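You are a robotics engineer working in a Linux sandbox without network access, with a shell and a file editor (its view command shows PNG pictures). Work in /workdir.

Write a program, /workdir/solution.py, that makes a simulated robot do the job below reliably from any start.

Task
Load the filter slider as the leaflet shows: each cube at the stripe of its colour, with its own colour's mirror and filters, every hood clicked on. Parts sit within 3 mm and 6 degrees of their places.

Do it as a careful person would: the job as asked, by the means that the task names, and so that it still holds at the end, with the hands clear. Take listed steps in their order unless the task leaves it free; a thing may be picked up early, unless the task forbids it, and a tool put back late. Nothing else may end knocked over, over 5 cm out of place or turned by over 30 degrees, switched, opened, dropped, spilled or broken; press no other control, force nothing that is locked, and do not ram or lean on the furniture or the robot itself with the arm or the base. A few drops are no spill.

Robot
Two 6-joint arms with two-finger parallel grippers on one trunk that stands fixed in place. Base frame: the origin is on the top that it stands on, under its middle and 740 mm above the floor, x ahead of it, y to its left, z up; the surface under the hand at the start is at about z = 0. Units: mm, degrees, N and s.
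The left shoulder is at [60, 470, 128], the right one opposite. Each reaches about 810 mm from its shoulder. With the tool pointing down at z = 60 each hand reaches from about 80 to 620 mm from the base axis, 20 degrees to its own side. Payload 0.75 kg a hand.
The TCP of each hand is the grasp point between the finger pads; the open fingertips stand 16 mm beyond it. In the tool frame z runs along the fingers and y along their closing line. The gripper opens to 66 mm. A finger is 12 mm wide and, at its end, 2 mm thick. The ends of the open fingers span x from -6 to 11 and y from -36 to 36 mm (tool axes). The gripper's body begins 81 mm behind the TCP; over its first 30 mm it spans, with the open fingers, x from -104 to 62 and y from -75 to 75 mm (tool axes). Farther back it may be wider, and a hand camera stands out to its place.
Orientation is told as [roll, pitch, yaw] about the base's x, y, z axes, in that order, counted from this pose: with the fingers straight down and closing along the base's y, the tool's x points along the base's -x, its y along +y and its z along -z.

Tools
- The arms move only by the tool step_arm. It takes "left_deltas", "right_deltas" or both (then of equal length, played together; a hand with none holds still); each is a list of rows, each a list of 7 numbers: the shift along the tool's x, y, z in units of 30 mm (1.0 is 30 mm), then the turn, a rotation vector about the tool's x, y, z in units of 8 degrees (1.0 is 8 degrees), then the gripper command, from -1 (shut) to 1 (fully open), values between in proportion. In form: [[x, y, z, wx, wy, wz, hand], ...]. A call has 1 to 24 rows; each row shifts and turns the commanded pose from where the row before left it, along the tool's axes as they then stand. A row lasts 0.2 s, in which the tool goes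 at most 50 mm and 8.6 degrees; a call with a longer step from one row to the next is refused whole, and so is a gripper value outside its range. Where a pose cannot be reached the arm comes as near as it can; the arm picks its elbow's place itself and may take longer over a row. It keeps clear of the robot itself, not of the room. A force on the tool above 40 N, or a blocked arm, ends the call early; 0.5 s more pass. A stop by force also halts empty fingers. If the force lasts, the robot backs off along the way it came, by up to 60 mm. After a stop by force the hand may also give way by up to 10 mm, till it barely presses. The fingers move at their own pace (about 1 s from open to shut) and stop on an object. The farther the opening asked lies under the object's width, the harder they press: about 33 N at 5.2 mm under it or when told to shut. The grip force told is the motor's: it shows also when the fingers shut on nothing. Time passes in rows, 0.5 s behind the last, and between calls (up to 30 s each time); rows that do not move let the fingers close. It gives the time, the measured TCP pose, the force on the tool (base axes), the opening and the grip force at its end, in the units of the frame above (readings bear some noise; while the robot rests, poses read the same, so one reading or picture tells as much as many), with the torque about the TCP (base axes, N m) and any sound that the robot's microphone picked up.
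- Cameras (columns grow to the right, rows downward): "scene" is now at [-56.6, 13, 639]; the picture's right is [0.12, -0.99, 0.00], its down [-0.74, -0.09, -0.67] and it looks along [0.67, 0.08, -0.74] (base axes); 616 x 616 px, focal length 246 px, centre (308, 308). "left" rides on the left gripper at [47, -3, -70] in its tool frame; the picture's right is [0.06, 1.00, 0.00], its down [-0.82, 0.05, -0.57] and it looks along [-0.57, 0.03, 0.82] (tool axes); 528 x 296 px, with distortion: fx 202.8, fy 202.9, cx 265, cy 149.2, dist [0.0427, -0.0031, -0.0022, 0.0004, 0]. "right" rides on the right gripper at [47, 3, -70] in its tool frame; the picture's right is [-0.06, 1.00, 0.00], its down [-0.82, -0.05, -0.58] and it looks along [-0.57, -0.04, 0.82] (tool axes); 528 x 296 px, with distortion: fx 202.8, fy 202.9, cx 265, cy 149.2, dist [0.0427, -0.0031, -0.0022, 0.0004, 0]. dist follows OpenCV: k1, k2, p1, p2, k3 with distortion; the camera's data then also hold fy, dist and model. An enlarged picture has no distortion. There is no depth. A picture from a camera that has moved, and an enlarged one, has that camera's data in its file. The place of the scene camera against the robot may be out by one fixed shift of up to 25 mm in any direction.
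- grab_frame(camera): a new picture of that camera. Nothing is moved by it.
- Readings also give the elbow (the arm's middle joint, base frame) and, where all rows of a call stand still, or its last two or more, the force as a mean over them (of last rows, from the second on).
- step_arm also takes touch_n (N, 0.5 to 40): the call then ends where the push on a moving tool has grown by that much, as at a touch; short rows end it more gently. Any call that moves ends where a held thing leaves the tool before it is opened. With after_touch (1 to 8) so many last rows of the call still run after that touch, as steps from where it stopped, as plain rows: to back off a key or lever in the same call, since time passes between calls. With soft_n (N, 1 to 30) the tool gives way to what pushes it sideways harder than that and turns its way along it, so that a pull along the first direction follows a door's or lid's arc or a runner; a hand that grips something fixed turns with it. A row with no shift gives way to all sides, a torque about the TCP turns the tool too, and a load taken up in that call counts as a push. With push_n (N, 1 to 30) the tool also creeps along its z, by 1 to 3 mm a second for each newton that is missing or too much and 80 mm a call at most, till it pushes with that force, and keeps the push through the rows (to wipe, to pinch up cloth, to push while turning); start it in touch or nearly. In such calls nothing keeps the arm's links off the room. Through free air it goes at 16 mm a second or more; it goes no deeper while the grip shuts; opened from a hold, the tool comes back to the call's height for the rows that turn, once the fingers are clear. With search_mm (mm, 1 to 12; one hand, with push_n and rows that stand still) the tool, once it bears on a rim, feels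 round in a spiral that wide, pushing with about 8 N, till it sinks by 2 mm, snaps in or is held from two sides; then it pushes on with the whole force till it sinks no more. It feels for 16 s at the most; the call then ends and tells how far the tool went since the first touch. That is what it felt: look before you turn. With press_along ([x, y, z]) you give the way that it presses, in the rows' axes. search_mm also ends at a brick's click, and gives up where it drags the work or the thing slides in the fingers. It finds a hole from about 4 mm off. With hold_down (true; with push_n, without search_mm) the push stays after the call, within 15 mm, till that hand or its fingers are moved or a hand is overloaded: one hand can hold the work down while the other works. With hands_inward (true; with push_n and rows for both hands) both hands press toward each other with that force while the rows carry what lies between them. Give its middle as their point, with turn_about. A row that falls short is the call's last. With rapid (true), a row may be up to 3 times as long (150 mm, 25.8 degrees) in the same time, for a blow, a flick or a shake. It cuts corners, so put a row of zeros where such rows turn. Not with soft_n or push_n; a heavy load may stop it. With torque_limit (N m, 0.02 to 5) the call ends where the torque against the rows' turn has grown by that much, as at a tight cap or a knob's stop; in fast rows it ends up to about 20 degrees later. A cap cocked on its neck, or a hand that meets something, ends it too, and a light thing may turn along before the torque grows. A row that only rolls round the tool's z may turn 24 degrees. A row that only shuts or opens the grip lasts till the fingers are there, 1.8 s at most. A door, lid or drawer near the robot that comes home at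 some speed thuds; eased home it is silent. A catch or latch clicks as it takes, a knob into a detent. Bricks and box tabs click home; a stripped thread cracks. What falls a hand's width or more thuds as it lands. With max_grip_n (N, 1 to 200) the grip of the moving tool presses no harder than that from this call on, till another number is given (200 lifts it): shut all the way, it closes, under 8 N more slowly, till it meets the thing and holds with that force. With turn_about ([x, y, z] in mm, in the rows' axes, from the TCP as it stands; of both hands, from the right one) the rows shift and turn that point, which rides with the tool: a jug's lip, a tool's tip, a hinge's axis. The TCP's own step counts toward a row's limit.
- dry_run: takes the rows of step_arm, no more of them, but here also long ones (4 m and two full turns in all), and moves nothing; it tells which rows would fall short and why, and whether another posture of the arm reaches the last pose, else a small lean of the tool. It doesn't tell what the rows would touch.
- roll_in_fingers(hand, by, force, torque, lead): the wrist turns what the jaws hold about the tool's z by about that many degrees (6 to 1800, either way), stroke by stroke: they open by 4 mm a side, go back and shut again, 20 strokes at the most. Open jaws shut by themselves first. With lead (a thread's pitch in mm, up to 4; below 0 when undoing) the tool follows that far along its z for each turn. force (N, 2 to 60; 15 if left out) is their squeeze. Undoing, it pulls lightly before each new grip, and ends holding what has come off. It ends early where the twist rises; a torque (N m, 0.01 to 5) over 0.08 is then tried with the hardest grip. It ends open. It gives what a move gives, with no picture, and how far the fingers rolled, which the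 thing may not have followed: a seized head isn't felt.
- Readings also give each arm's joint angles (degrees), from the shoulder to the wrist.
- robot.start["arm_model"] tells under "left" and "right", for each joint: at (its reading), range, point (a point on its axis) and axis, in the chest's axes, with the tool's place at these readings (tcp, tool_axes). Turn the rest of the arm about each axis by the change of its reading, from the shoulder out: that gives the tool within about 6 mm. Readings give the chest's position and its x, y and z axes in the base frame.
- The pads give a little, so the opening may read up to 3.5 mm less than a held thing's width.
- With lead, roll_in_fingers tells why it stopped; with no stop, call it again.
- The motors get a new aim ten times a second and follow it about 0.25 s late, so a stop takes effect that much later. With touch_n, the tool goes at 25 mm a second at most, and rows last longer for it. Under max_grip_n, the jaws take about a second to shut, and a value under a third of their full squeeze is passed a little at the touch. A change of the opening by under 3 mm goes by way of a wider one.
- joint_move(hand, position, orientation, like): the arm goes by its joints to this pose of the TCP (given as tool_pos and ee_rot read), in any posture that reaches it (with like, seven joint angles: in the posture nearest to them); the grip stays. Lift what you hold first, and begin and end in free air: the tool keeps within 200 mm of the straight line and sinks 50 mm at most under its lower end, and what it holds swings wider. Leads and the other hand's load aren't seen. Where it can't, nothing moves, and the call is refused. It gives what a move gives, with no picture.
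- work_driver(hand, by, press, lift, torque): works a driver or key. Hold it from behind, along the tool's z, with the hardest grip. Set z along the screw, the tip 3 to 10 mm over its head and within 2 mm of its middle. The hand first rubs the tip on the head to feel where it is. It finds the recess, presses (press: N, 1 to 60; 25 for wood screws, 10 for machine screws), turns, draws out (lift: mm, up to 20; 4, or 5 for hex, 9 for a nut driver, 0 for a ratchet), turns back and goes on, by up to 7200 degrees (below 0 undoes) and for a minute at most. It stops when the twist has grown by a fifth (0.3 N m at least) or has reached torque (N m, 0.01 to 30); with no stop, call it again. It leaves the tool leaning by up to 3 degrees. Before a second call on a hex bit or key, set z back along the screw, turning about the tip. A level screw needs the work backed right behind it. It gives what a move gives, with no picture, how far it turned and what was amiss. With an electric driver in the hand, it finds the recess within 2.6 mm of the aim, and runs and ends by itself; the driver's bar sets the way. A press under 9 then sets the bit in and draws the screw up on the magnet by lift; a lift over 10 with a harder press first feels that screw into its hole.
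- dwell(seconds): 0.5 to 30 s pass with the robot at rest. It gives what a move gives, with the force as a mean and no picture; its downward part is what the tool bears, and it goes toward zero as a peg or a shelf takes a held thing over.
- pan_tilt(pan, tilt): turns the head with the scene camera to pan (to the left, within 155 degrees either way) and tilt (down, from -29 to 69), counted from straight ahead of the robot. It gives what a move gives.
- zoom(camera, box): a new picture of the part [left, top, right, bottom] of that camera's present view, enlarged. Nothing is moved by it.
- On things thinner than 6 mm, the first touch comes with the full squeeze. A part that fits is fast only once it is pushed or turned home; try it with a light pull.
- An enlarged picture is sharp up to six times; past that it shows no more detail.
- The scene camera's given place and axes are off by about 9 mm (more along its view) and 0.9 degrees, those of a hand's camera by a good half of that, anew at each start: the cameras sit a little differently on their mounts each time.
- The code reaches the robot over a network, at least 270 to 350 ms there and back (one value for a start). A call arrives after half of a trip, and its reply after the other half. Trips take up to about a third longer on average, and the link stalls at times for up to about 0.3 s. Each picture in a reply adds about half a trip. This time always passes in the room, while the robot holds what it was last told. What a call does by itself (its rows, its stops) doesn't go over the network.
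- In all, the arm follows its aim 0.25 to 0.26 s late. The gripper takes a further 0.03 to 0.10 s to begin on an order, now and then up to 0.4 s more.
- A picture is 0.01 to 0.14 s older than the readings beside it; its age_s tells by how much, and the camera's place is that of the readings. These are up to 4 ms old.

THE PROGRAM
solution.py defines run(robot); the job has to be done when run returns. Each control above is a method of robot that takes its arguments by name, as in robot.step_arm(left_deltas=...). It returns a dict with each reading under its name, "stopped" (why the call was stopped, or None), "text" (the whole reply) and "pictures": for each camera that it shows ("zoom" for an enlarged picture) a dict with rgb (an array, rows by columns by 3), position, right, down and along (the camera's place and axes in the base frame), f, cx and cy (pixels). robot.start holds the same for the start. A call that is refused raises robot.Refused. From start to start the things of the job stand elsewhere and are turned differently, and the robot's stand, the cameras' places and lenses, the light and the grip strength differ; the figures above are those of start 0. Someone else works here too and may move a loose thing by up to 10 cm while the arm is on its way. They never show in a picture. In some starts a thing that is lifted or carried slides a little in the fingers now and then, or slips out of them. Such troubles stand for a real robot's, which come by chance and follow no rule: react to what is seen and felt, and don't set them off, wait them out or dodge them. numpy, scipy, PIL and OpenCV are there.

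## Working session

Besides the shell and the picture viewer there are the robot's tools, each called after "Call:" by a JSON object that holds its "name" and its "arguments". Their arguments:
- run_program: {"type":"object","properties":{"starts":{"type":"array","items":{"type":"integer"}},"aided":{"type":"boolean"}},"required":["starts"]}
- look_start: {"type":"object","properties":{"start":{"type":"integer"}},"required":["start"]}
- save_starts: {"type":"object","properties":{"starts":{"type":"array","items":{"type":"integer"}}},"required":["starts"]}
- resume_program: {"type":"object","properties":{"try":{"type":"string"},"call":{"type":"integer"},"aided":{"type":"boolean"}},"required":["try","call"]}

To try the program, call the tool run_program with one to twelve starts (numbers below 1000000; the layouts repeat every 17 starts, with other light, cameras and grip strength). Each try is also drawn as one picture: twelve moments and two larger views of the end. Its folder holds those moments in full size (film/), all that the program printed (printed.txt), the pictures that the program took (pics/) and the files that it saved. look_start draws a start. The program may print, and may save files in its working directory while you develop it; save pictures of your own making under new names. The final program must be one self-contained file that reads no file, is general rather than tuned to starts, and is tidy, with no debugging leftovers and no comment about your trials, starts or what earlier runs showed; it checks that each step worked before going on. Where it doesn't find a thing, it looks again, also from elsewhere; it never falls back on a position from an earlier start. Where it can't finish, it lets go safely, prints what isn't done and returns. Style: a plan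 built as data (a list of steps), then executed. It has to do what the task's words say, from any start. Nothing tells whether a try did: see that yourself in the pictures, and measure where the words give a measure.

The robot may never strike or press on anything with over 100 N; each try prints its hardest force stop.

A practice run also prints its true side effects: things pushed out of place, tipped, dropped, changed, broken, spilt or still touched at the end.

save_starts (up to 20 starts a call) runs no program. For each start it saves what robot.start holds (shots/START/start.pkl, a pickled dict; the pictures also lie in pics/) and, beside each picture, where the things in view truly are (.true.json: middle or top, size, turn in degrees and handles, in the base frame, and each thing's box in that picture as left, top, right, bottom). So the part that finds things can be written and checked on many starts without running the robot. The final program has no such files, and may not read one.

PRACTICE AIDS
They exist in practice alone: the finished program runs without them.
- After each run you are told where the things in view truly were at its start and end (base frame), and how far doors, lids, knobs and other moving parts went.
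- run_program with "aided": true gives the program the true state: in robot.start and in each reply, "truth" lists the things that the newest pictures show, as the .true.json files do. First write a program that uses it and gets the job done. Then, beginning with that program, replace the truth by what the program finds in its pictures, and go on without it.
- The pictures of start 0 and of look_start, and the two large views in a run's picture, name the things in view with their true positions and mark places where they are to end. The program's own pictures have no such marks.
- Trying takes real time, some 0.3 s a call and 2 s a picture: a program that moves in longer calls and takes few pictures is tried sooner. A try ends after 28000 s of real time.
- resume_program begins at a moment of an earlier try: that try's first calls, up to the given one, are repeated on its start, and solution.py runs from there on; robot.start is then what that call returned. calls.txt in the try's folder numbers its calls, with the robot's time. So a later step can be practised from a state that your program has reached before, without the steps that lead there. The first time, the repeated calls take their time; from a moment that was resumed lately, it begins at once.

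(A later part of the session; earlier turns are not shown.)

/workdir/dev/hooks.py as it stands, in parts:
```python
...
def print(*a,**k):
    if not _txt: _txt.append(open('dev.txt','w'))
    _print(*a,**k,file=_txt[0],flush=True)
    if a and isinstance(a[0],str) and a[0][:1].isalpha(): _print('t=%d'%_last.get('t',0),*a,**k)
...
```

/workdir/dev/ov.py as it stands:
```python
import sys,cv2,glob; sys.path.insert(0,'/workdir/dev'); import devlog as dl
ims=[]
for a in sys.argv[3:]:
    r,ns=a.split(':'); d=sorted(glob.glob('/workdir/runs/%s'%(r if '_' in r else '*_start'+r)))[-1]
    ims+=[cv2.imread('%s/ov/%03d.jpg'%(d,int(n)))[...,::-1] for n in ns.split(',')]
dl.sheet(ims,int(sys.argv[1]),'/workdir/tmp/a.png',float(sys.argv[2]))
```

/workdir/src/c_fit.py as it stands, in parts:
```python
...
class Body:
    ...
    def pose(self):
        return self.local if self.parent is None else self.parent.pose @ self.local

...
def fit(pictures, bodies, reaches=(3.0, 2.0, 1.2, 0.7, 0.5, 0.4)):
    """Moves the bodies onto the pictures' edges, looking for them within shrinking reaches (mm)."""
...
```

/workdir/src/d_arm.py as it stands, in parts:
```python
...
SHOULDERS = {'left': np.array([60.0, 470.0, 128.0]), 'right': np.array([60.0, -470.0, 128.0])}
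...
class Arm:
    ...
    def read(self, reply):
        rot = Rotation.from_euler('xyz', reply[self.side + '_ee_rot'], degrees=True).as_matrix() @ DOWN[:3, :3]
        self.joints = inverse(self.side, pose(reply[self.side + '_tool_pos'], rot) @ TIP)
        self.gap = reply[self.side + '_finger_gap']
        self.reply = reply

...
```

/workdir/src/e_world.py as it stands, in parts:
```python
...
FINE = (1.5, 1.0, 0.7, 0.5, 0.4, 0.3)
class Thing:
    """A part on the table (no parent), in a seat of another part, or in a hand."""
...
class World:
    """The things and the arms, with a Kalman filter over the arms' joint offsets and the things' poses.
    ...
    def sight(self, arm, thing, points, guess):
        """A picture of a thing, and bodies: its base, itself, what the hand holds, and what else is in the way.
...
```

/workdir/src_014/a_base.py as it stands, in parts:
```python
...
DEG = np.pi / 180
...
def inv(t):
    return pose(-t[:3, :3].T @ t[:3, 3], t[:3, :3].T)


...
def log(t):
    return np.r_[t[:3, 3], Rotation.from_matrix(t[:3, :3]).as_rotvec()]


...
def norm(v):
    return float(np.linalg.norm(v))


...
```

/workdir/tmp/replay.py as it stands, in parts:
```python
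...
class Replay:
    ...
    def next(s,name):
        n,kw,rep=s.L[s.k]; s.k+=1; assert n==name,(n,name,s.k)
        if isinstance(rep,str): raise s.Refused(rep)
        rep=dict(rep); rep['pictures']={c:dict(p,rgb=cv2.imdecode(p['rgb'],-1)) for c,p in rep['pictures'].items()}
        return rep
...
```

View /workdir/tmp/a.png

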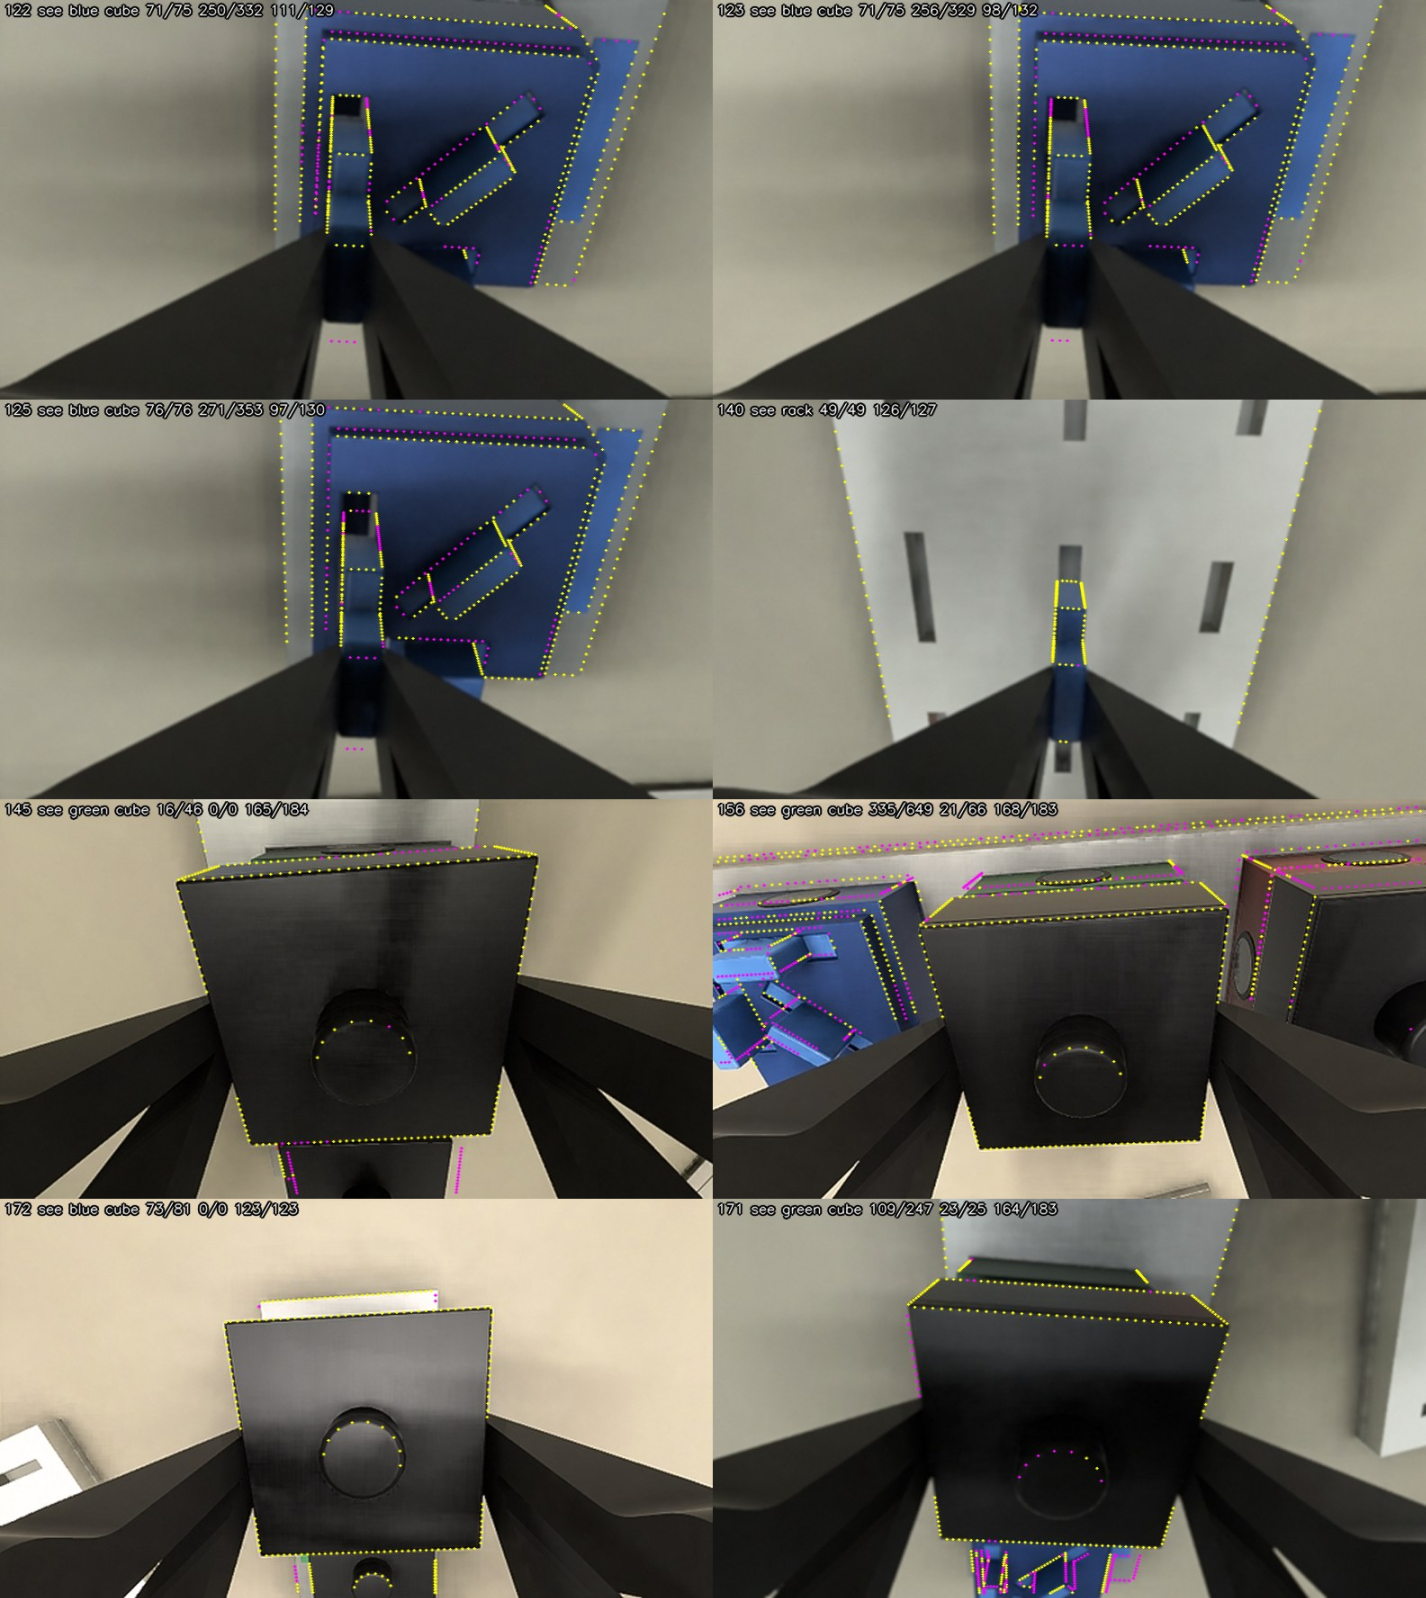

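```bash
cd /workdir && sed -n 255,268p runs/015_start205/dev.txt | cut -c1-140; grep -h "HELD" runs/015_start*/dev.txt | cut -c1-120; for s in 200 201 202 203 205 206; do echo == $s; awk '/> do /{k=$3" "$4" "$5} /lower miss/{l=$0; gsub(/[\[\]]/," ",l); split(l,a," "); if (a[5]>3.5) print k, l}' runs/015_start$s/dev.txt | cut -c1-130; done
cat > tmp/case.py <<'E'
exec(open('/workdir/tmp/sv.py').read())
import pickle,time
np.set_printoptions(precision=2)
def tw(T): e=log(T); return np.r_[e[:3],e[3:]/DEG]
def dec(rep): return dict(rep,pictures={c:dict(p,rgb=cv2.imdecode(p['rgb'],-1)) for c,p in rep['pictures'].items()})
class Case:
    def __init__(s,start,note,zoom): s.start,s.d,s.z=start,note,zoom; s.__dict__.update(note)
    def zoom(s,**kw): return dec(s.z)
    def make(s):
        w=World(s); d=s.d['world']
        for a,v in zip(w.arms,d['arms']): vars(a).update(copy.deepcopy(v))
        w.things=[Thing(t['kind']) for t in d['things']]
        ob=lambda i:None if i is None else w.chart if i=='chart' else w.arms[i[1]] if isinstance(i,tuple) else w.things[i]
        for t,v in zip(w.things,d['things']): vars(t).update(v,parent=ob(v['parent']))
        w.slider,w.rack,w.leaflet=w.things[:3]; w.rows={ob(i):r for i,r in d['rows']}; w.doubt=d['doubt'].copy(); w.chart.local=d['chart']; w.pockets=d['pockets']
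        return w,w.arms[s.arm],w.things[s.thing]
def cases(run):
    L=dl.load(glob.glob('/workdir/runs/'+run)[0]+'/log.pkl',decode=False); st=dec(L[0][2]); out={}
    for k,e in enumerate(L):
        if e[0]=='note' and e[1]['tag']=='case':
            z=next((x for x in L[k:k+4] if x[0]=='zoom'),None)
            if z: out[e[1]['data']['n']]=Case(st,e[1]['data'],z[2])
    return out
E
cat > tmp/inno.py <<'E'
exec(open('/workdir/tmp/case.py').read())
for run in sys.argv[1:]:
    C=cases(run); prev=None
    for n,c in C.items():
        w,arm,t=c.make(); P=arm.pose; q=arm.joints.copy()
        if c.fn=='see' and len(c.args)>1 and c.args[1] is not None and prev is not None:
            pic,base,body,load,others=w.sight(arm,t,*c.args); bs=list(dict.fromkeys([base,body])); g=body.pose
            fit([pic],bs+load+others,(4,3,2)+FINE)
            d=body.pose[:3,3]-g[:3,3]; r=np.r_[P[:2,3]-SHOULDERS[arm.side][:2],0]; r/=norm(r); tang=np.cross((0,0,1),r)
            print(n,t.kind[:6].ljust(6),'H' if load else ' ','rad,tan,z',np.array([d@r,d@tang,d[2]]),'rot',tw(inv(g)@body.pose)[3:],'dq',(q-prev).round(1),'%d/%d'%(sum(b.found for b in bs),sum(b.seen for b in bs)))
        prev=q
E
python tmp/inno.py 015_start202 | head -130
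```

```text
      112 see_seated green wide filter 58/72 t 829 gap 65.9 F [4.9, -8.6, -0.9]
  > do wide filter blue t=829
  > take left blue wide filter lean 0 w 6 t=829
      113 see blue wide filter 62/62 143/157 t 835 gap 22.3 F [4.3, -5.5, 0.2]
      114 see blue wide filter 8/8 114/155 t 838 gap 22.3 F [-0.9, 1.3, 3.6]
       settle True 1s [ 0.14  0.47  0.65  0.07 -0.16  0.22]
      115 see blue wide filter 7/8 133/156 t 842 gap 22.3 F [3.1, -3.1, 1.8]
       settle True 1s [ 0.29 -0.35  0.71 -0.01  0.09  0.7 ]
     held 116 held 83/117 [-0.38  0.07  1.51  0.21  0.07  0.68] gap 4.7 offsets [-0.58  0.06 -0.43  1.63  0.71 -2.83]
  > insert left blue wide filter blue cube  t=849
      117 see blue cube 125/150 374/440 106/130 t 858 gap 4.7 F [-6.3, 8.0, -1.8]
      118 see blue cube 74/77 276/388 108/127 t 861 gap 4.7 F [0.8, -2.1, 3.7]
       lower miss [-0.56  0.28  1.86  0.2  -0.01 -0.14] t 864 gap 4.7 F [-2.8, 4.7, 6.3]
       settle True 0s [-0.56  0.28  1.86  0.2  -0.01 -0.14]
       HELD change [ 0.15 -0.03 -6.43 -0.18 -0.3  -0.2 ] 322/383 vs 242/382
       HELD change [-0.1  -0.03 -7.2  -0.1   0.8   0.09] 351/378 vs 131/389
       HELD change [-1.06 -0.45 -3.19  0.03  1.84  0.2 ] None
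       HELD change [ 0.49 -0.02 -0.75 -0.17 -0.21  0.08] 246/357 vs 223/359
       HELD change [-0.06 -0.48 -0.58  0.38  0.43 -1.81] None
       HELD change [ 0.02 -0.28  0.08 -0.51 -0.03  0.71] 56/100 vs 105/151
       HELD change [ 0.02 -0.14 -2.32 -0.59  0.02  0.24] None
       HELD change [ 0.45 -0.19 -5.59 -0.37 -1.04  0.03] 326/382 vs 252/382
       HELD change [ 0.04 -0.31 -0.67 -0.09 -0.29  0.19] 54/54 vs 80/154
       HELD change [-0.09 -0.26  1.79 -2.03  0.43 -0.38] None
       HELD change [ 0.16  0.03  1.66 -0.51  1.28  0.03] None
       HELD change [ 0.51 -0.08  0.02  0.01 -1.72 -0.11] None
       HELD change [ 0.2   0.3  -0.03 -0.33  1.27  0.3 ] 45/50 vs 70/106
       HELD change [-5.08  0.06 -2.37  0.25 -3.95  0.1 ] 113/119 vs 37/116
       HELD change [ 0.11 -0.   -0.17  0.05 -1.83  0.02] None
       HELD change [ 0.58 -0.03 -1.42 -0.07 -4.63  0.09] None
       HELD change [ 0.21  0.02 -2.59 -0.18 -3.26  0.09] None
       HELD change [ 0.59  0.53 -1.32  1.51 -0.91  0.06] 104/131 vs 69/131
       HELD change [ 0.26  0.35 -0.29 -0.25  0.82  0.1 ] 84/97 vs 85/128
       HELD change [ 0.73 -0.45 -0.5  -0.55 -1.86 -0.4 ] None
       HELD change [ 0.05 -0.23 -0.04 -0.23 -0.25 -0.28] 86/116 vs 83/130
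       HELD change [-4.04 -0.23 -8.43 -0.81  3.25 -2.13] 121/127 vs 75/113
       HELD change [-0.09 -0.01 -0.09  0.15  0.18 -0.09] 126/183 vs 125/183
       HELD change [  0.03   1.16  -1.91 -10.08   0.15   0.12] 120/122 vs 46/131
       HELD change [ 0.07 -0.04 -4.48 -0.07 -0.49 -0.24] None
       HELD change [ 3.32  0.31 -2.82  1.04 -6.74  0.72] 84/106 vs 71/114
== 200
cube blue t=215        lower miss   0.84  0.98  3.9   0.33 -0.07  0.31  t 256 gap 55.5 F  0.7, 3.2, 8.3 
hood red t=838        lower miss   0.72  1.36  5.63  0.3  -0.46  0.29  t 929 gap 55.5 F  -3.4, 5.3, 4.4 
hood red t=838        lower miss   0.02 -0.08  3.54 -0.28 -0.3   0.63  t 944 gap 55.0 F  -6.3, 9.8, 4.3 
hood green t=955        lower miss   0.8   1.15  4.54  0.11 -0.13  0.17  t 1007 gap 55.5 F  0.6, 1.6, 12.0 
hood blue t=1089        lower miss  -0.02  0.88  4.37  0.34 -0.11  0.12  t 1137 gap 54.9 F  1.2, 6.2, 13.1 
== 201
cube red t=17        lower miss  -0.96  0.45  4.58  0.15  0.01 -0.12  t 96 gap 55.4 F  0.8, 2.9, 11.3 
cube green t=117        lower miss  -0.69  0.48  4.53 -0.02  0.25  0.25  t 167 gap 55.5 F  4.3, 9.6, 10.0 
mirror red t=260        lower miss   0.31  5.44 16.1   1.7  -0.54  0.01  t 324 gap 14.8 F  1.1, -1.5, 12.6 
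narrow filter red        lower miss  -0.25 -0.49  3.76 -0.2   0.   -0.02  t 513 gap 14.8 F  5.8, -12.5, 1.5 
narrow filter blue        lower miss   1.51 -2.93  4.53 -0.56 -0.46  0.08  t 630 gap 4.7 F  2.6, -4.1, 11.7 
wide filter red        lower miss   2.09  0.62  7.25  0.03 -0.69 -0.12  t 707 gap 4.7 F  -9.8, 16.9, -0.9 
hood red t=867        lower miss  -0.33 -0.23  3.92  0.04  0.01  0.25  t 931 gap 55.1 F  7.7, 10.7, 1.7 
== 202
cube green t=111        lower miss  -1.47 -2.    6.57 -0.41  0.44  0.26  t 150 gap 55.3 F  3.8, 7.4, 6.7 
mirror red t=244        lower miss   1.2   1.73  7.21  0.09  0.03 -0.19  t 331 gap 4.3 F  -3.0, 4.9, 14.0 
mirror green t=339        lower miss  -0.38  1.04  4.3   0.11  0.27  0.1   t 381 gap 4.0 F  5.7, -10.4, 1.7 
mirror green t=339        lower miss   0.19  0.92  4.94  0.2   0.22 -0.02  t 398 gap 4.0 F  5.0, -11.7, 3.4 
mirror green t=339        lower miss  0.69 1.11 5.09 0.23 0.16 0.04  t 427 gap 4.0 F  -2.5, 7.5, 9.7 
mirror blue t=436        lower miss   0.76  1.29  5.27 -0.    0.1   0.03  t 482 gap 3.8 F  0.0, -0.5, 10.2 
narrow filter red        lower miss   0.69  1.54  6.36  0.2  -0.27 -0.15  t 536 gap 14.9 F  4.6, -12.7, 5.8 
narrow filter green        lower miss   2.16 -0.    6.39  0.08 -0.56 -0.11  t 615 gap 14.8 F  5.3, -9.1, 2.0 
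narrow filter blue        lower miss   1.27  0.85  4.25  0.38 -0.64  0.43  t 713 gap 5.0 F  -7.4, 8.9, 1.8 
wide filter red        lower miss  0.6  0.4  3.67 0.05 0.12 0.16  t 771 gap 4.8 F  -3.1, 5.9, 4.7 
wide filter green        lower miss   0.29  0.69  3.79  0.02 -0.06 -0.13  t 825 gap 4.9 F  2.3, -5.2, 8.9 
wide filter blue        lower miss   1.21  1.11  4.63  0.18  0.35 -0.2   t 882 gap 4.9 F  1.9, -4.2, 9.5 
hood red t=894        lower miss   0.52 -0.95  4.39 -0.09  0.1  -0.12  t 958 gap 54.9 F  -1.4, 0.7, 8.3 
hood green t=969        lower miss  -0.07 -0.25  5.12 -0.39  0.08 -0.15  t 1103 gap 55.1 F  1.0, 2.0, -1.0 
hood green t=969        lower miss   0.28 -0.38  4.01  0.08 -0.03  0.19  t 1121 gap 55.1 F  1.1, 1.2, 7.4 
== 203
narrow filter red        lower miss   1.33 -1.47  7.41 -0.6  -0.12  0.21  t 480 gap 5.2 F  -5.4, 11.8, 5.7 
narrow filter red        lower miss  -2.29 -0.38  4.92 -0.11  0.17 -0.2   t 492 gap 5.2 F  -4.8, 9.5, 8.9 
hood red t=783        lower miss  -0.65  0.59  4.68 -0.04  0.16  0.41  t 860 gap 55.2 F  -0.9, -2.9, 7.1 
== 205
cube green t=153        lower miss   3.58 -0.42  5.5  -0.11 -0.73  0.4   t 198 gap 55.2 F  1.3, 6.7, 11.3 
cube blue t=267        lower miss   0.66 -0.9   4.08 -0.42 -0.35  0.31  t 309 gap 55.3 F  0.9, 3.4, 9.7 
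mirror green t=434        lower miss  0.5  0.47 5.4  0.19 0.28 0.16  t 473 gap 4.0 F  -2.2, 2.5, 14.2 
narrow filter green        lower miss   1.09  2.5   5.28  0.33 -0.72  0.23  t 635 gap 4.7 F  -0.1, -0.5, 13.4 
wide filter red        lower miss   0.9   0.97  6.95  0.26  0.29 -0.07  t 772 gap 4.7 F  -1.1, -1.2, 14.5 
wide filter blue        lower miss  -1.52  2.02 11.85  0.75  0.77 -0.37  t 868 gap 5.0 F  -4.5, 3.8, 17.9 
wide filter blue        lower miss   0.04  1.6   7.42  0.62  0.18 -0.06  t 898 gap 4.6 F  -9.1, 7.3, 22.9 
wide filter blue        lower miss   0.39  1.24  6.1   0.47  0.43 -0.38  t 918 gap 4.6 F  -0.9, -0.7, 14.0 
wide filter blue        lower miss  -1.89  1.08  8.41  0.52  0.54 -0.05  t 950 gap 4.6 F  -7.1, 7.6, 7.1 
wide filter blue        lower miss  -1.8   2.39  9.17  0.78  0.63  0.13  t 958 gap 4.6 F  2.9, -2.0, 16.7 
wide filter blue        lower miss  -2.03  2.11  8.76  0.6   0.39 -0.41  t 997 gap 4.6 F  -1.7, 0.5, 11.7 
wide filter blue        lower miss  -0.15 -0.94  4.58 -0.29  0.18  0.31  t 1031 gap 4.6 F  0.2, 1.4, 19.9 
hood red t=1081        lower miss  -0.44  0.17  4.33  0.33 -0.16 -0.21  t 1142 gap 54.9 F  -0.5, 2.6, 12.8 
hood green t=1153        lower miss   1.23 -0.72  5.16  0.43 -0.19 -0.8   t 1204 gap 55.1 F  1.7, 3.0, 10.7 
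hood blue t=1321        lower miss   1.84  1.85  6.49 -0.07 -0.37 -0.16  t 1363 gap 55.0 F  0.1, 1.8, 14.1 
hood blue t=1321        lower miss  -0.23  0.49  4.19  0.46  0.15 -0.35  t 1428 gap 55.1 F  -0.2, 0.1, 10.0 
== 206
cube red t=18        lower miss  -0.71 -1.01  5.09 -0.37  0.13 -0.01  t 98 gap 55.4 F  -2.1, -8.6, 6.2 
mirror green t=339        lower miss  0.5  0.56 3.96 0.05 0.1  0.3   t 379 gap 3.9 F  -1.3, 1.6, 7.1 
mirror blue t=388        lower miss  0.63 0.09 4.48 0.08 0.09 0.15  t 433 gap 4.1 F  2.2, -3.1, 1.1 
narrow filter red        lower miss   0.21  0.46  3.85  0.13 -0.26 -0.11  t 497 gap 5.2 F  -2.4, 5.0, 5.3 
narrow filter green        lower miss   0.12  0.7   4.74  0.27 -0.59  0.23  t 590 gap 4.8 F  -3.4, 6.6, 5.0 
narrow filter blue        lower miss   0.4   1.13  4.62  0.25 -0.14  0.13  t 645 gap 4.9 F  1.6, -2.0, 4.1 
wide filter red        lower miss   0.51  0.81  6.11  0.17  0.01 -0.24  t 705 gap 4.8 F  -0.4, -1.1, 10.7 
wide filter green        lower miss  -0.32  0.06  6.96  0.38  0.21 -0.1   t 760 gap 4.7 F  4.2, -11.4, 2.8 
wide filter green        lower miss  -0.82  1.35  9.81  0.95  0.38 -0.19  t 769 gap 4.7 F  5.4, -15.8, 7.8 
wide filter green        lower miss   1.19 -0.2   4.08  0.3  -0.27  0.34  t 788 gap 4.7 F  -1.2, 3.8, 10.3 
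wide filter blue        lower miss   0.57 -0.69  7.35  0.57  0.17  0.14  t 892 gap 4.8 F  3.0, -5.5, 2.3 
hood red t=905        lower miss   0.11 -0.33  3.62 -0.04  0.05 -0.03  t 971 gap 55.1 F  0.7, -3.5, 8.1 
hood blue t=1062        lower miss  -0.02 -0.34  5.28 -0.36  0.34  0.1   t 1195 gap 55.0 F  -4.7, -6.3, 7.3 
2 cube     rad,tan,z [-0.22  1.12  0.85] rot [-0.17 -0.44 -0.01] dq [-0.7 10.5 -1.   2.  -9.5 -0.2] 403/426
3 cube     rad,tan,z [0.32 0.11 0.17] rot [0.   0.11 0.03] dq [-0.   1.2  0.7  0.3 -1.6 -0.5] 398/426
6 slider H rad,tan,z [-0.15 -0.65  0.56] rot [-0.03  0.16 -0.03] dq [ 0.3  2.   1.4 -0.6 -3.3  0.9] 105/135
7 slider H rad,tan,z [-0.09  0.35  0.26] rot [ 0.    0.08 -0.03] dq [-0.2  0.6  2.   0.3 -2.8 -0.8] 98/131
8 slider H rad,tan,z [-0.05  0.13 -0.35] rot [-0.01 -0.    0.06] dq [-0.   0.1 -0.2  0.3  0.4  0.2] 93/107
9 slider H rad,tan,z [0.11 0.04 0.19] rot [ 0.   -0.02 -0.03] dq [ 0.2  0.3  1.3 -0.3 -2.1  0. ] 86/101
12 cube     rad,tan,z [-0.17 -0.11  0.01] rot [-0.08 -0.15 -0.09] dq [ 2.6  5.8  1.8  0.1 -7.7  2.4] 400/426
13 cube     rad,tan,z [-0.3   0.64  0.15] rot [-0.02  0.12  0.21] dq [ 0.   1.8  0.5 -0.  -1.6  0.5] 409/426
16 slider H rad,tan,z [0.12 0.37 0.32] rot [ 0.18 -0.28 -0.09] dq [ 0.4  0.4  3.9 -0.5 -5.1 -0.3] 74/74
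17 slider H rad,tan,z [-0.19 -0.47 -0.46] rot [ 0.12 -0.02  0.  ] dq [-0.1  1.1  1.1  0.1 -1.7  0.2] 64/64
18 slider H rad,tan,z [-0.33  0.34  0.26] rot [0.03 0.05 0.07] dq [-0.   0.1  0.3 -0.  -1.  -0.4] 83/86
19 slider H rad,tan,z [0.05 0.21 0.32] rot [-0.03 -0.04 -0.12] dq [ 0.3 -0.8  0.6 -0.4  0.7  0.7] 64/66
20 slider H rad,tan,z [ 0.1  -0.23  0.19] rot [-0.1   0.1   0.04] dq [-0.1  0.4  1.1 -0.1 -2.   0.2] 53/55
23 cube     rad,tan,z [-0.62  0.18  0.12] rot [-0.1   0.38 -0.06] dq [-1.8  7.8  0.5  0.  -7.5 -2.3] 388/440
24 cube     rad,tan,z [ 0.05 -0.75 -0.17] rot [-0.17 -0.14  0.13] dq [-0.3  1.4  1.2  0.3 -2.6 -0.2] 356/409
27 slider H rad,tan,z [-0.16  0.44 -0.02] rot [-0.25 -0.15  0.2 ] dq [-0.   1.2  3.6  0.3 -4.6 -0.4] 157/165
28 slider H rad,tan,z [-0.16 -0.36  0.08] rot [ 0.33  0.41 -0.28] dq [ 0.2 -1.   3.2 -0.8 -3.   0.9] 92/93
29 slider H rad,tan,z [-0.2   0.14 -0.13] rot [0.09 0.11 0.03] dq [ 0.  -0.1 -0.1 -0.3  0.1  0.3] 91/91
30 slider H rad,tan,z [ 0.01 -0.03  0.09] rot [-0.07  0.03  0.01] dq [ 0.  -0.2  0.  -0.   0.4 -0.3] 91/92
31 slider H rad,tan,z [-0.08  0.25  0.57] rot [ 0.03 -0.2   0.04] dq [ 0.1  0.6  1.  -0.3 -1.5  0.5] 79/81
34 mirror   rad,tan,z [-1.34 -2.01  0.31] rot [0.26 0.1  0.56] dq [ -3.2   9.4   5.4   2.7 -12.1  -3. ] 401/542
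36 mirror   rad,tan,z [-1.17 -0.24  0.23] rot [-0.61 -0.11 -0.65] dq [ -1.7   9.2   2.4  -0.1 -11.1  -2.6] 418/549
37 mirror   rad,tan,z [-0.5   0.1   0.33] rot [-0.48 -0.07 -0.09] dq [-0.6  1.1  1.7  0.7 -3.1 -0.5] 370/495
40 cube   H rad,tan,z [-0.31  0.99  0.18] rot [ 0.56 -0.08 -0.06] dq [-0.  -0.1  4.7 -0.3 -5.6 -1.4] 431/498
41 cube   H rad,tan,z [ 0.19 -0.06  1.5 ] rot [ 0.89  0.12 -0.75] dq [ 0.1  0.3  2.3 -0.5 -2.7  0.9] 361/424
42 cube   H rad,tan,z [ 0.1   0.24 -0.52] rot [ 0.38  0.3  -0.02] dq [ 0.   0.2 -0.1 -0.   0.3  0.6] 347/412
43 cube   H rad,tan,z [ 0.4  -0.17 -0.57] rot [-0.13 -0.54 -0.15] dq [ 0.  -0.5  2.4 -0.2 -3.1 -0.2] 362/435
46 mirror   rad,tan,z [-0.04 -0.39  0.09] rot [-0.03  0.44 -0.59] dq [-1.4  6.9  0.8  0.  -7.  -1.8] 253/351
47 mirror   rad,tan,z [-0.35 -0.24  0.44] rot [-0.08 -0.62  0.25] dq [-0.   2.1  0.1  0.2 -1.1  0.6] 257/316
50 cube   H rad,tan,z [-0.48 -1.57 -0.23] rot [ 0.61 -0.36 -0.35] dq [ 0.7  1.3  2.6 -1.1 -3.8 -0. ] 497/592
51 cube   H rad,tan,z [0.12 0.34 1.1 ] rot [ 0.56  0.33 -0.43] dq [ 0.   0.7  1.5 -0.4 -1.6  0.9] 448/526
52 cube   H rad,tan,z [-0.35  0.01 -0.14] rot [ 0.16  0.06 -0.08] dq [ 0.1 -0.4  0.5 -0.3 -0.1  0.5] 413/518
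53 cube   H rad,tan,z [ 0.24 -0.36  0.07] rot [ 0.19  0.03 -0.01] dq [ 0.   0.3  0.   0.  -0.1 -1.5] 418/494
54 cube   H rad,tan,z [ 0.38  0.06 -0.16] rot [-0.23 -0.11  0.16] dq [ 0.  -0.8  2.4 -0.3 -2.8  0.4] 404/507
55 cube   H rad,tan,z [-0.18  0.22  0.34] rot [ 0.07 -0.   -0.26] dq [-0.1  0.7 -2.3  0.7  2.2  0.2] 433/531
56 cube   H rad,tan,z [-0.03  0.18 -0.09] rot [ 0.23 -0.04  0.02] dq [ 0.1  0.1  0.  -0.4  0.1  0.1] 427/511
57 cube   H rad,tan,z [ 0.06  0.04 -0.38] rot [-0.12  0.12 -0.04] dq [ 0.1 -0.7  2.  -0.5 -2.   1.1] 406/511
58 cube   H rad,tan,z [-0.64  0.02  0.22] rot [ 0.06 -0.03  0.02] dq [-0.1 -0.4 -0.3  0.4  0.6 -0.1] 424/523
59 cube   H rad,tan,z [ 0.33 -0.13  0.  ] rot [ 0.1  -0.11 -0.14] dq [ 0.7  0.1 -0.1 -1.2  0.3 -1.2] 408/502
60 cube   H rad,tan,z [ 0.2  -0.17  0.44] rot [ 0.37  0.12 -0.02] dq [-0.2 -0.3  0.4  0.3 -0.3  0.8] 406/502
61 cube   H rad,tan,z [-0.16 -0.33 -0.73] rot [-0.11  0.1  -0.01] dq [-0.3  0.7  1.  -0.  -1.6  0.3] 349/437
64 mirror   rad,tan,z [-0.05 -0.07  0.15] rot [-0.73 -0.5  -0.73] dq [-0.7  8.2  1.2  0.4 -8.5 -2.4] 281/351
65 mirror   rad,tan,z [-0.12 -0.19  0.09] rot [ 0.28 -0.13 -0.02] dq [-0.3  0.8  1.7  0.6 -3.4  0.8] 263/339
68 cube   H rad,tan,z [ 0.34 -0.21  0.63] rot [ 0.66  0.15 -0.44] dq [ 0.3  0.4  5.6 -0.7 -4.9 -0.4] 365/439
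69 cube   H rad,tan,z [ 0.04 -0.25 -0.4 ] rot [-0.19  0.01  0.15] dq [ 0.1 -1.   3.9 -0.3 -3.6  1.9] 321/404
70 cube   H rad,tan,z [-0.09  0.25  0.64] rot [-0.23 -0.26 -0.16] dq [ 0.2 -0.   1.6 -0.5 -1.8 -0.2] 299/383
73 narrow   rad,tan,z [-0.2   0.05 -0.36] rot [-0.88 -0.34  0.23] dq [ 4.5  5.9  3.7 -1.1 -9.   4.6] 141/144
74 narrow   rad,tan,z [-0.05  0.86 -0.68] rot [-2.18 -0.13  0.12] dq [ 0.2  1.2  0.7 -0.7 -1.2  1.1] 147/149
77 cube   H rad,tan,z [-0.25 -0.67 -0.08] rot [-0.03  0.22 -0.2 ] dq [-0.8  1.1  3.4  2.2 -5.  -1.5] 261/299
78 cube   H rad,tan,z [-0.31 -0.48 -0.2 ] rot [ 0.19  0.76 -0.01] dq [ 0.2  0.9  1.3 -0.3 -1.5  0.1] 203/226
79 cube   H rad,tan,z [ 0.13  0.48 -0.2 ] rot [ 0.33  0.72 -0.1 ] dq [ 0.  -0.6  1.5  0.2 -1.9  0.1] 190/203
80 cube   H rad,tan,z [-0.61 -0.15 -1.07] rot [0.1  0.07 0.42] dq [-0.5 -0.5  0.2  0.7  0.2 -0.6] 228/247
81 cube   H rad,tan,z [ 0.51 -0.17  1.14] rot [ 0.18 -0.02 -0.12] dq [-0.   0.2 -0.4 -0.1  0.6 -0.4] 232/250
82 cube   H rad,tan,z [-0.23 -0.13 -0.24] rot [-0.02  0.02  0.02] dq [ 0.1 -0.2  2.3  0.  -2.8 -0.1] 206/223
85 narrow   rad,tan,z [-1.45 -0.81 -0.91] rot [ 0.68 -0.15 -0.14] dq [ -5.5   4.6   6.3   1.  -10.7  -5.8] 159/160
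86 narrow   rad,tan,z [ 0.22 -0.14  0.35] rot [-0.15  0.02 -0.26] dq [ 0.4  1.   1.5 -0.6 -2.5  0.9] 157/159
89 cube   H rad,tan,z [-0.16 -0.   -0.09] rot [ 0.15  0.21 -0.27] dq [-0.4  0.5  3.8  0.3 -3.7 -0.4] 182/231
90 cube   H rad,tan,z [ 0.34  0.31 -0.15] rot [ 0.94  0.74 -0.08] dq [-0.1 -0.   2.5  0.1 -2.3 -0. ] 198/218
91 cube   H rad,tan,z [ 0.26 -0.18 -0.6 ] rot [-0.    0.04  0.05] dq [-0.1 -0.4  0.7  0.1 -0.8  0.7] 179/205
92 cube   H rad,tan,z [-0.26  0.02  0.31] rot [ 0.01  0.06 -0.07] dq [-0.  -1.   2.7  0.  -3.1 -0. ] 193/216
93 cube   H rad,tan,z [ 0.56  0.23 -0.15] rot [ 0.04 -0.03  0.03] dq [ 0.  -0.4 -0.   0.2  0.9 -0.5] 186/205
94 cube   H rad,tan,z [-0.85 -0.01  0.43] rot [ 0.06 -0.04  0.49] dq [-0.   1.2 -0.1  0.2 -0.3  0.1] 183/196
97 narrow   rad,tan,z [-0.62  0.75  0.32] rot [-0.65  0.11  0.54] dq [-0.5  6.8  0.6 -0.3 -7.1 -1.5] 208/225
98 narrow   rad,tan,z [-0.17 -0.24  1.  ] rot [-0.16 -0.22  0.51] dq [-0.2  1.2  1.1  0.6 -2.4 -0.9] 176/201
101 cube   H rad,tan,z [-0.06  0.27  0.59] rot [-0.4   0.35 -0.31] dq [-0.1  2.3  1.1  0.5 -2.2  0.9] 287/412
102 cube   H rad,tan,z [-0.03  0.16 -0.65] rot [ 0.07 -0.12  0.17] dq [-0.5 -1.2  4.3  1.  -3.7 -0.4] 260/393
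103 cube   H rad,tan,z [-0.4  -0.04  0.94] rot [-0.8   0.1  -0.54] dq [ 0.1  0.3 -0.2 -0.2 -0.2  0.1] 253/350
104 cube   H rad,tan,z [0.23 0.8  1.54] rot [-0.63  0.66 -0.25] dq [ 0.4 -0.5  1.2 -1.1 -1.2  0.9] 269/355
105 cube   H rad,tan,z [ 0.1  -0.7  -0.17] rot [0.76 0.36 0.93] dq [-0.7  0.7 -1.7  1.8  1.8 -0.9] 268/367
106 cube   H rad,tan,z [-0.48  0.35  1.26] rot [0.31 0.24 0.12] dq [ 0.1  0.4  0.8 -0.6 -1.3  0.8] 234/306
109 wide f   rad,tan,z [-0.38  0.5  -0.54] rot [-0.72  0.08 -0.8 ] dq [-0.1  7.5  0.2 -0.1 -7.1 -0.6] 156/171
110 wide f   rad,tan,z [ 0.2  -0.16  0.27] rot [ 0.09 -0.09  0.09] dq [-0.4  1.6  0.4  0.6 -1.6  0.5] 153/171
113 cube   H rad,tan,z [-0.07 -0.09  0.16] rot [ 0.3  -0.4  -0.07] dq [ 0.4  1.4  2.6 -0.6 -3.8  0.2] 365/441
114 cube   H rad,tan,z [-0.49  0.02 -0.52] rot [ 0.27 -0.1   0.04] dq [ 0.3  0.2  2.8 -0.8 -3.   0.5] 334/399
115 cube   H rad,tan,z [0.37 0.29 0.45] rot [-0.15  0.31 -0.01] dq [ 0.  -0.1  1.7 -0.1 -1.8  0.2] 304/375
118 wide f   rad,tan,z [-0.34 -0.33  0.85] rot [-0.76  0.   -0.4 ] dq [-2.2  8.1  2.4  0.5 -9.6 -3.4] 146/167
119 wide f   rad,tan,z [ 0.89  0.58 -3.47] rot [-0.62 -0.25  0.47] dq [-0.4  1.1  1.3  0.4 -2.8 -0.7] 146/167
122 cube   H rad,tan,z [ 1.23 -0.61  1.46] rot [ 0.42 -0.28 -0.2 ] dq [ 0.2  0.5  4.1 -0.8 -3.9  0.9] 340/410
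123 cube   H rad,tan,z [-1.27  0.09 -1.2 ] rot [-0.1  -0.12  0.07] dq [ 0.5 -0.1  2.2 -0.8 -2.8 -0.1] 311/373
124 cube   H rad,tan,z [-0.32 -0.    0.03] rot [-0.66  0.35 -0.18] dq [ 0.  -0.1  0.2  0.   0.4 -0.1] 317/384
125 cube   H rad,tan,z [0.68 0.32 0.21] rot [ 0.05  0.19 -0.11] dq [-0.1  0.9  0.1  0.2 -0.7  0.5] 293/370
128 wide f   rad,tan,z [-1.   -0.55  0.47] rot [0.26 0.03 0.33] dq [-1.3  8.   1.9  0.1 -9.6 -1.3] 146/179
129 wide f   rad,tan,z [-0.56 -0.21 -0.03] rot [-0.11 -0.24  0.28] dq [-0.4  1.4  1.6  0.  -3.1  0.4] 148/175
132 cube   H rad,tan,z [-0.12 -0.29  0.48] rot [ 0.44 -0.28  0.23] dq [-0.3 -0.4  6.3  1.  -5.3 -0.7] 406/504
133 cube   H rad,tan,z [-0.16 -0.46  0.32] rot [-0.04 -0.19 -0.01] dq [ 0.2  0.4  1.5 -0.4 -1.6 -0.4] 340/444
134 cube   H rad,tan,z [0.11 0.29 0.  ] rot [-0.09 -0.01 -0.09] dq [ 0.3  0.2 -0.1 -0.8 -0.1  0.9] 329/431
135 cube   H rad,tan,z [-0.15 -0.35 -0.43] rot [0.11 0.04 0.16] dq [ 0.7 -0.2 -0.1 -1.5 -0.1  0.4] 343/440
136 cube   H rad,tan,z [0.25 0.43 0.33] rot [-0.45  0.02  0.22] dq [-0.1  0.6  1.   0.1 -1.2 -1.1] 309/391
139 hood     rad,tan,z [-0.23  0.24 -0.11] rot [ 0.13 -0.05 -0.05] dq [-3.1  3.2  3.9  1.6 -6.9 -3.3] 212/214
140 hood     rad,tan,z [-0.3   0.05  0.06] rot [-0.05  0.09  0.07] dq [-0.   0.3  1.6  0.2 -2.  -0.6] 212/214
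143 cube   H rad,tan,z [-0.15  0.17 -0.01] rot [-0.12  0.09  0.1 ] dq [ 0.2  1.4  2.7 -0.8 -4.2 -0.2] 701/864
144 cube   H rad,tan,z [ 0.11 -0.08 -0.88] rot [-0.18  0.51 -0.2 ] dq [-0.   0.   2.9 -0.2 -3.3  0.3] 556/689
145 cube   H rad,tan,z [ 0.52 -0.11 -0.22] rot [0.14 0.07 0.02] dq [ 0.1  0.5  1.2 -0.4 -1.7  0.6] 421/503
146 cube   H rad,tan,z [-0.55  0.34 -0.05] rot [-0.13 -0.04 -0.05] dq [ 0.   0.4  0.3  0.1 -1.  -0.2] 427/515
147 cube   H rad,tan,z [0.08 0.15 0.68] rot [-0.1  -0.12  0.26] dq [ 0.1  0.4  0.7 -0.3 -1.   0.4] 322/391
150 hood     rad,tan,z [ 0.11  0.39 -0.01] rot [0.14 0.18 0.06] dq [-2.7  2.9  3.8  0.8 -6.3 -2.8] 213/214
151 hood     rad,tan,z [0.24 0.53 0.25] rot [-0.01 -0.01  0.08] dq [-0.2  1.2  1.2  0.2 -1.9 -0.9] 212/214
154 cube   H rad,tan,z [-0.8   0.24 -1.32] rot [-0.17  0.77 -0.06] dq [ 0.   0.2  4.4 -0.4 -3.9 -0.4] 734/944
155 cube   H rad,tan,z [ 0.03 -0.03  0.2 ] rot [-0.09  0.04 -0.05] dq [ 0.3 -0.2  3.2 -0.5 -3.7  0.7] 688/902
156 cube   H rad,tan,z [1.31 1.13 2.16] rot [-0.69 -0.69  0.24] dq [ 0.   0.2  1.8  0.  -1.9 -0. ] 483/659
158 cube   H rad,tan,z [-0.04  0.22  0.45] rot [ 0.11 -0.42 -0.38] dq [ 0.   0.   5.1 -0.  -5.2 -0.5] 740/946
159 cube   H rad,tan,z [-0.3   0.48  0.58] rot [-0.24 -0.68  0.25] dq [-0.4  0.4  1.8  0.7 -2.1 -0.1] 674/861
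160 cube   H rad,tan,z [-0.1  -0.1   0.96] rot [-0.35 -0.81  0.04] dq [ 0.1 -0.2 -0.1 -0.2  0.3  0.1] 671/893
161 cube   H rad,tan,z [-0.05  0.36  0.66] rot [ 0.17 -0.64  0.24] dq [-0.1 -0.1  1.8  0.4 -2.1 -0.2] 619/801
162 cube   H rad,tan,z [-0.09  0.28 -0.32] rot [-0.03  0.42  0.1 ] dq [ 0.4  0.3  1.2 -1.  -1.4  0.4] 461/612
163 cube   H rad,tan,z [-0.16 -0.13 -0.06] rot [0.02 0.02 0.03] dq [-0.1 -0.1 -0.2  0.3  0.1  0. ] 542/691
164 cube   H rad,tan,z [-0.23  0.2   0.75] rot [-0.08 -0.28  0.15] dq [ 0.1 -0.5  2.  -0.3 -2.4  0.5] 432/599
165 cube   H rad,tan,z [ 0.   -0.    0.21] rot [ 0.03  0.02 -0.09] dq [ 0.1 -0.5 -0.3 -0.3  0.8 -0.3] 487/645
166 cube   H rad,tan,z [-0.08  0.83  1.61] rot [ 0.05 -1.02 -0.29] dq [-0.   0.7  0.5  0.2 -1.2 -0.3] 412/537
169 hood     rad,tan,z [0.1  0.09 0.33] rot [0.2  0.42 0.06] dq [ 3.7  6.5  4.6 -1.2 -9.1  7.1] 158/158
170 hood     rad,tan,z [-0.07  0.28  0.07] rot [0.06 0.16 0.05] dq [ 0.9  2.1  0.9 -1.1 -2.3  1.6] 152/152
180 hood     rad,tan,z [-0.29  0.52  0.33] rot [-0.2   0.51 -0.04] dq [-2.7  6.2  3.1 -0.2 -8.4 -4.2] 155/155
181 hood     rad,tan,z [0.11 0.14 0.12] rot [-0.09  0.19  0.02] dq [-0.1  2.   0.2  0.4 -1.4 -0.7] 152/152
```

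```bash
cd /workdir && python dev/ov.py 2 0.9 202:153,155,160,166 205:116,117,118,119; sed -n 345,390p runs/015_start202/dev.txt | cut -c1-130
```

```text
     held 152 held 182/184 [-0.05  0.49  0.14 -0.3   0.07  0.23] gap 55.1 offsets [ 0.52  0.67 -0.57 -2.31 -0.38 -1.39]
  > insert right hood green cube  t=994
      153 see green cube 804/974 142/194 177/183 t 1005 gap 55.1 F [-1.9, -5.6, -1.9]
      154 see green cube 651/832 85/112 177/183 t 1012 gap 55.1 F [2.7, 3.7, 4.4]
       lower miss [-0.85  0.71  0.23  0.29 -0.08  0.09] t 1015 gap 55.1 F [6.9, 13.7, 0.4]
       settle True 6s [-0.27 -0.4   0.31 -0.11  0.14  0.01]
      155 see green cube 628/832 60/70 178/183 t 1022 gap 55.1 F [-2.1, -5.0, 0.7]
       lower miss [ 0.79  0.33 -1.44  0.02 -0.04  0.13] t 1026 gap 55.1 F [-2.5, -4.2, -0.5]
      156 see green cube 335/649 21/66 168/183 t 1026 gap 55.1 F [-2.5, -4.2, -0.5]
green hood: the green cube does not show where it was expected
  > regroup t=1026
     map [('slider', [306.0, 9.0, 0.0]), ('rack', [243.0, 234.0, 0.0]), ('leaflet', [527.0, 31.0, 0.0]), ('hood', [305.0, -423.0, 
  > insert right hood green cube  t=1036
      157 see green cube 796/955 143/189 179/183 t 1056 gap 55.1 F [-8.7, -17.6, -6.1]
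      158 see green cube 640/833 97/112 170/183 t 1064 gap 55.1 F [8.6, 18.5, 1.6]
       lower miss [-0.72  0.29 -0.97 -0.03 -0.02  0.07] t 1067 gap 55.1 F [3.6, 6.1, 3.2]
       settle True 2s [-0.37  0.01 -1.91 -0.14 -0.22  0.08]
      159 see green cube 588/801 57/68 168/183 t 1070 gap 55.1 F [5.5, 8.3, -3.3]
       settle True 7s [-0.56  0.37  1.64  0.27 -0.63 -0.06]
      160 see green cube 609/825 61/68 173/183 t 1077 gap 55.1 F [-0.3, -0.9, -6.4]
       lower miss [ 0.47 -0.47  1.82 -0.    0.05  0.03] t 1081 gap 55.1 F [5.4, 11.5, -1.5]
      161 see green cube 552/743 58/66 181/183 t 1081 gap 55.1 F [5.4, 11.5, -1.5]
       lower miss [ 0.23  0.27  2.56  0.01 -0.03 -0.08] t 1085 gap 55.1 F [1.7, 1.4, 2.5]
       settle False 10s [ 0.22  0.76 -1.4   0.42 -0.15  0.22]
      162 see green cube 439/588 17/21 172/183 t 1095 gap 55.1 F [2.4, 5.2, -4.7]
       settle True 4s [ 0.01  0.24  1.02  0.06 -0.58  0.18]
      163 see green cube 487/625 56/66 175/183 t 1099 gap 55.1 F [-0.9, -2.1, -5.6]
       lower miss [-0.07 -0.25  5.12 -0.39  0.08 -0.15] t 1103 gap 55.1 F [1.0, 2.0, -1.0]
      164 see green cube 406/574 21/27 169/183 t 1103 gap 55.1 F [1.0, 2.0, -1.0]
       lower miss [-0.33 -0.34 -3.99 -0.15 -0.    0.04] t 1107 gap 55.1 F [3.4, 6.5, -5.5]
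       settle True 6s [ 0.21  0.58  0.95 -0.05  0.1   0.12]
      165 see green cube 465/618 22/27 170/183 t 1113 gap 55.1 F [1.0, 1.1, 2.1]
    SOUND heard: snap
       lower miss [ 0.2  -0.82  1.15 -0.22 -0.06  0.41] t 1117 gap 55.1 F [5.9, 11.3, 7.8]
      166 see green cube 375/527 15/21 168/184 t 1117 gap 55.1 F [5.9, 11.3, 7.8]
       lower miss [ 0.28 -0.38  4.01  0.08 -0.03  0.19] t 1121 gap 55.1 F [1.1, 1.2, 7.4]
  > inspect hood t=1125
     SEAT [-0.39 -0.23 -0.11  0.06 -0.09  0.71] True 176/192 vs 188/193
      167 see_seated hood 188/193 t 1131 gap 65.8 F [10.1, 16.1, 0.2]
  > do hood blue t=1131
  > take right hood lean 16 w 56 t=1131
      168 see hood 215/215 t 1141 gap 65.8 F [8.4, 2.4, -1.3]
      169 see hood 158/158 t 1144 gap 65.8 F [1.8, -0.1, 4.3]
       settle True 1s [-0.13  0.51  0.67  0.27  0.24  0.04]
      170 see hood 152/152 t 1147 gap 65.8 F [-0.3, -1.0, 1.9]
       settle True 0s [-1.04 -0.48  0.15  0.11 -0.08 -0.18]
```

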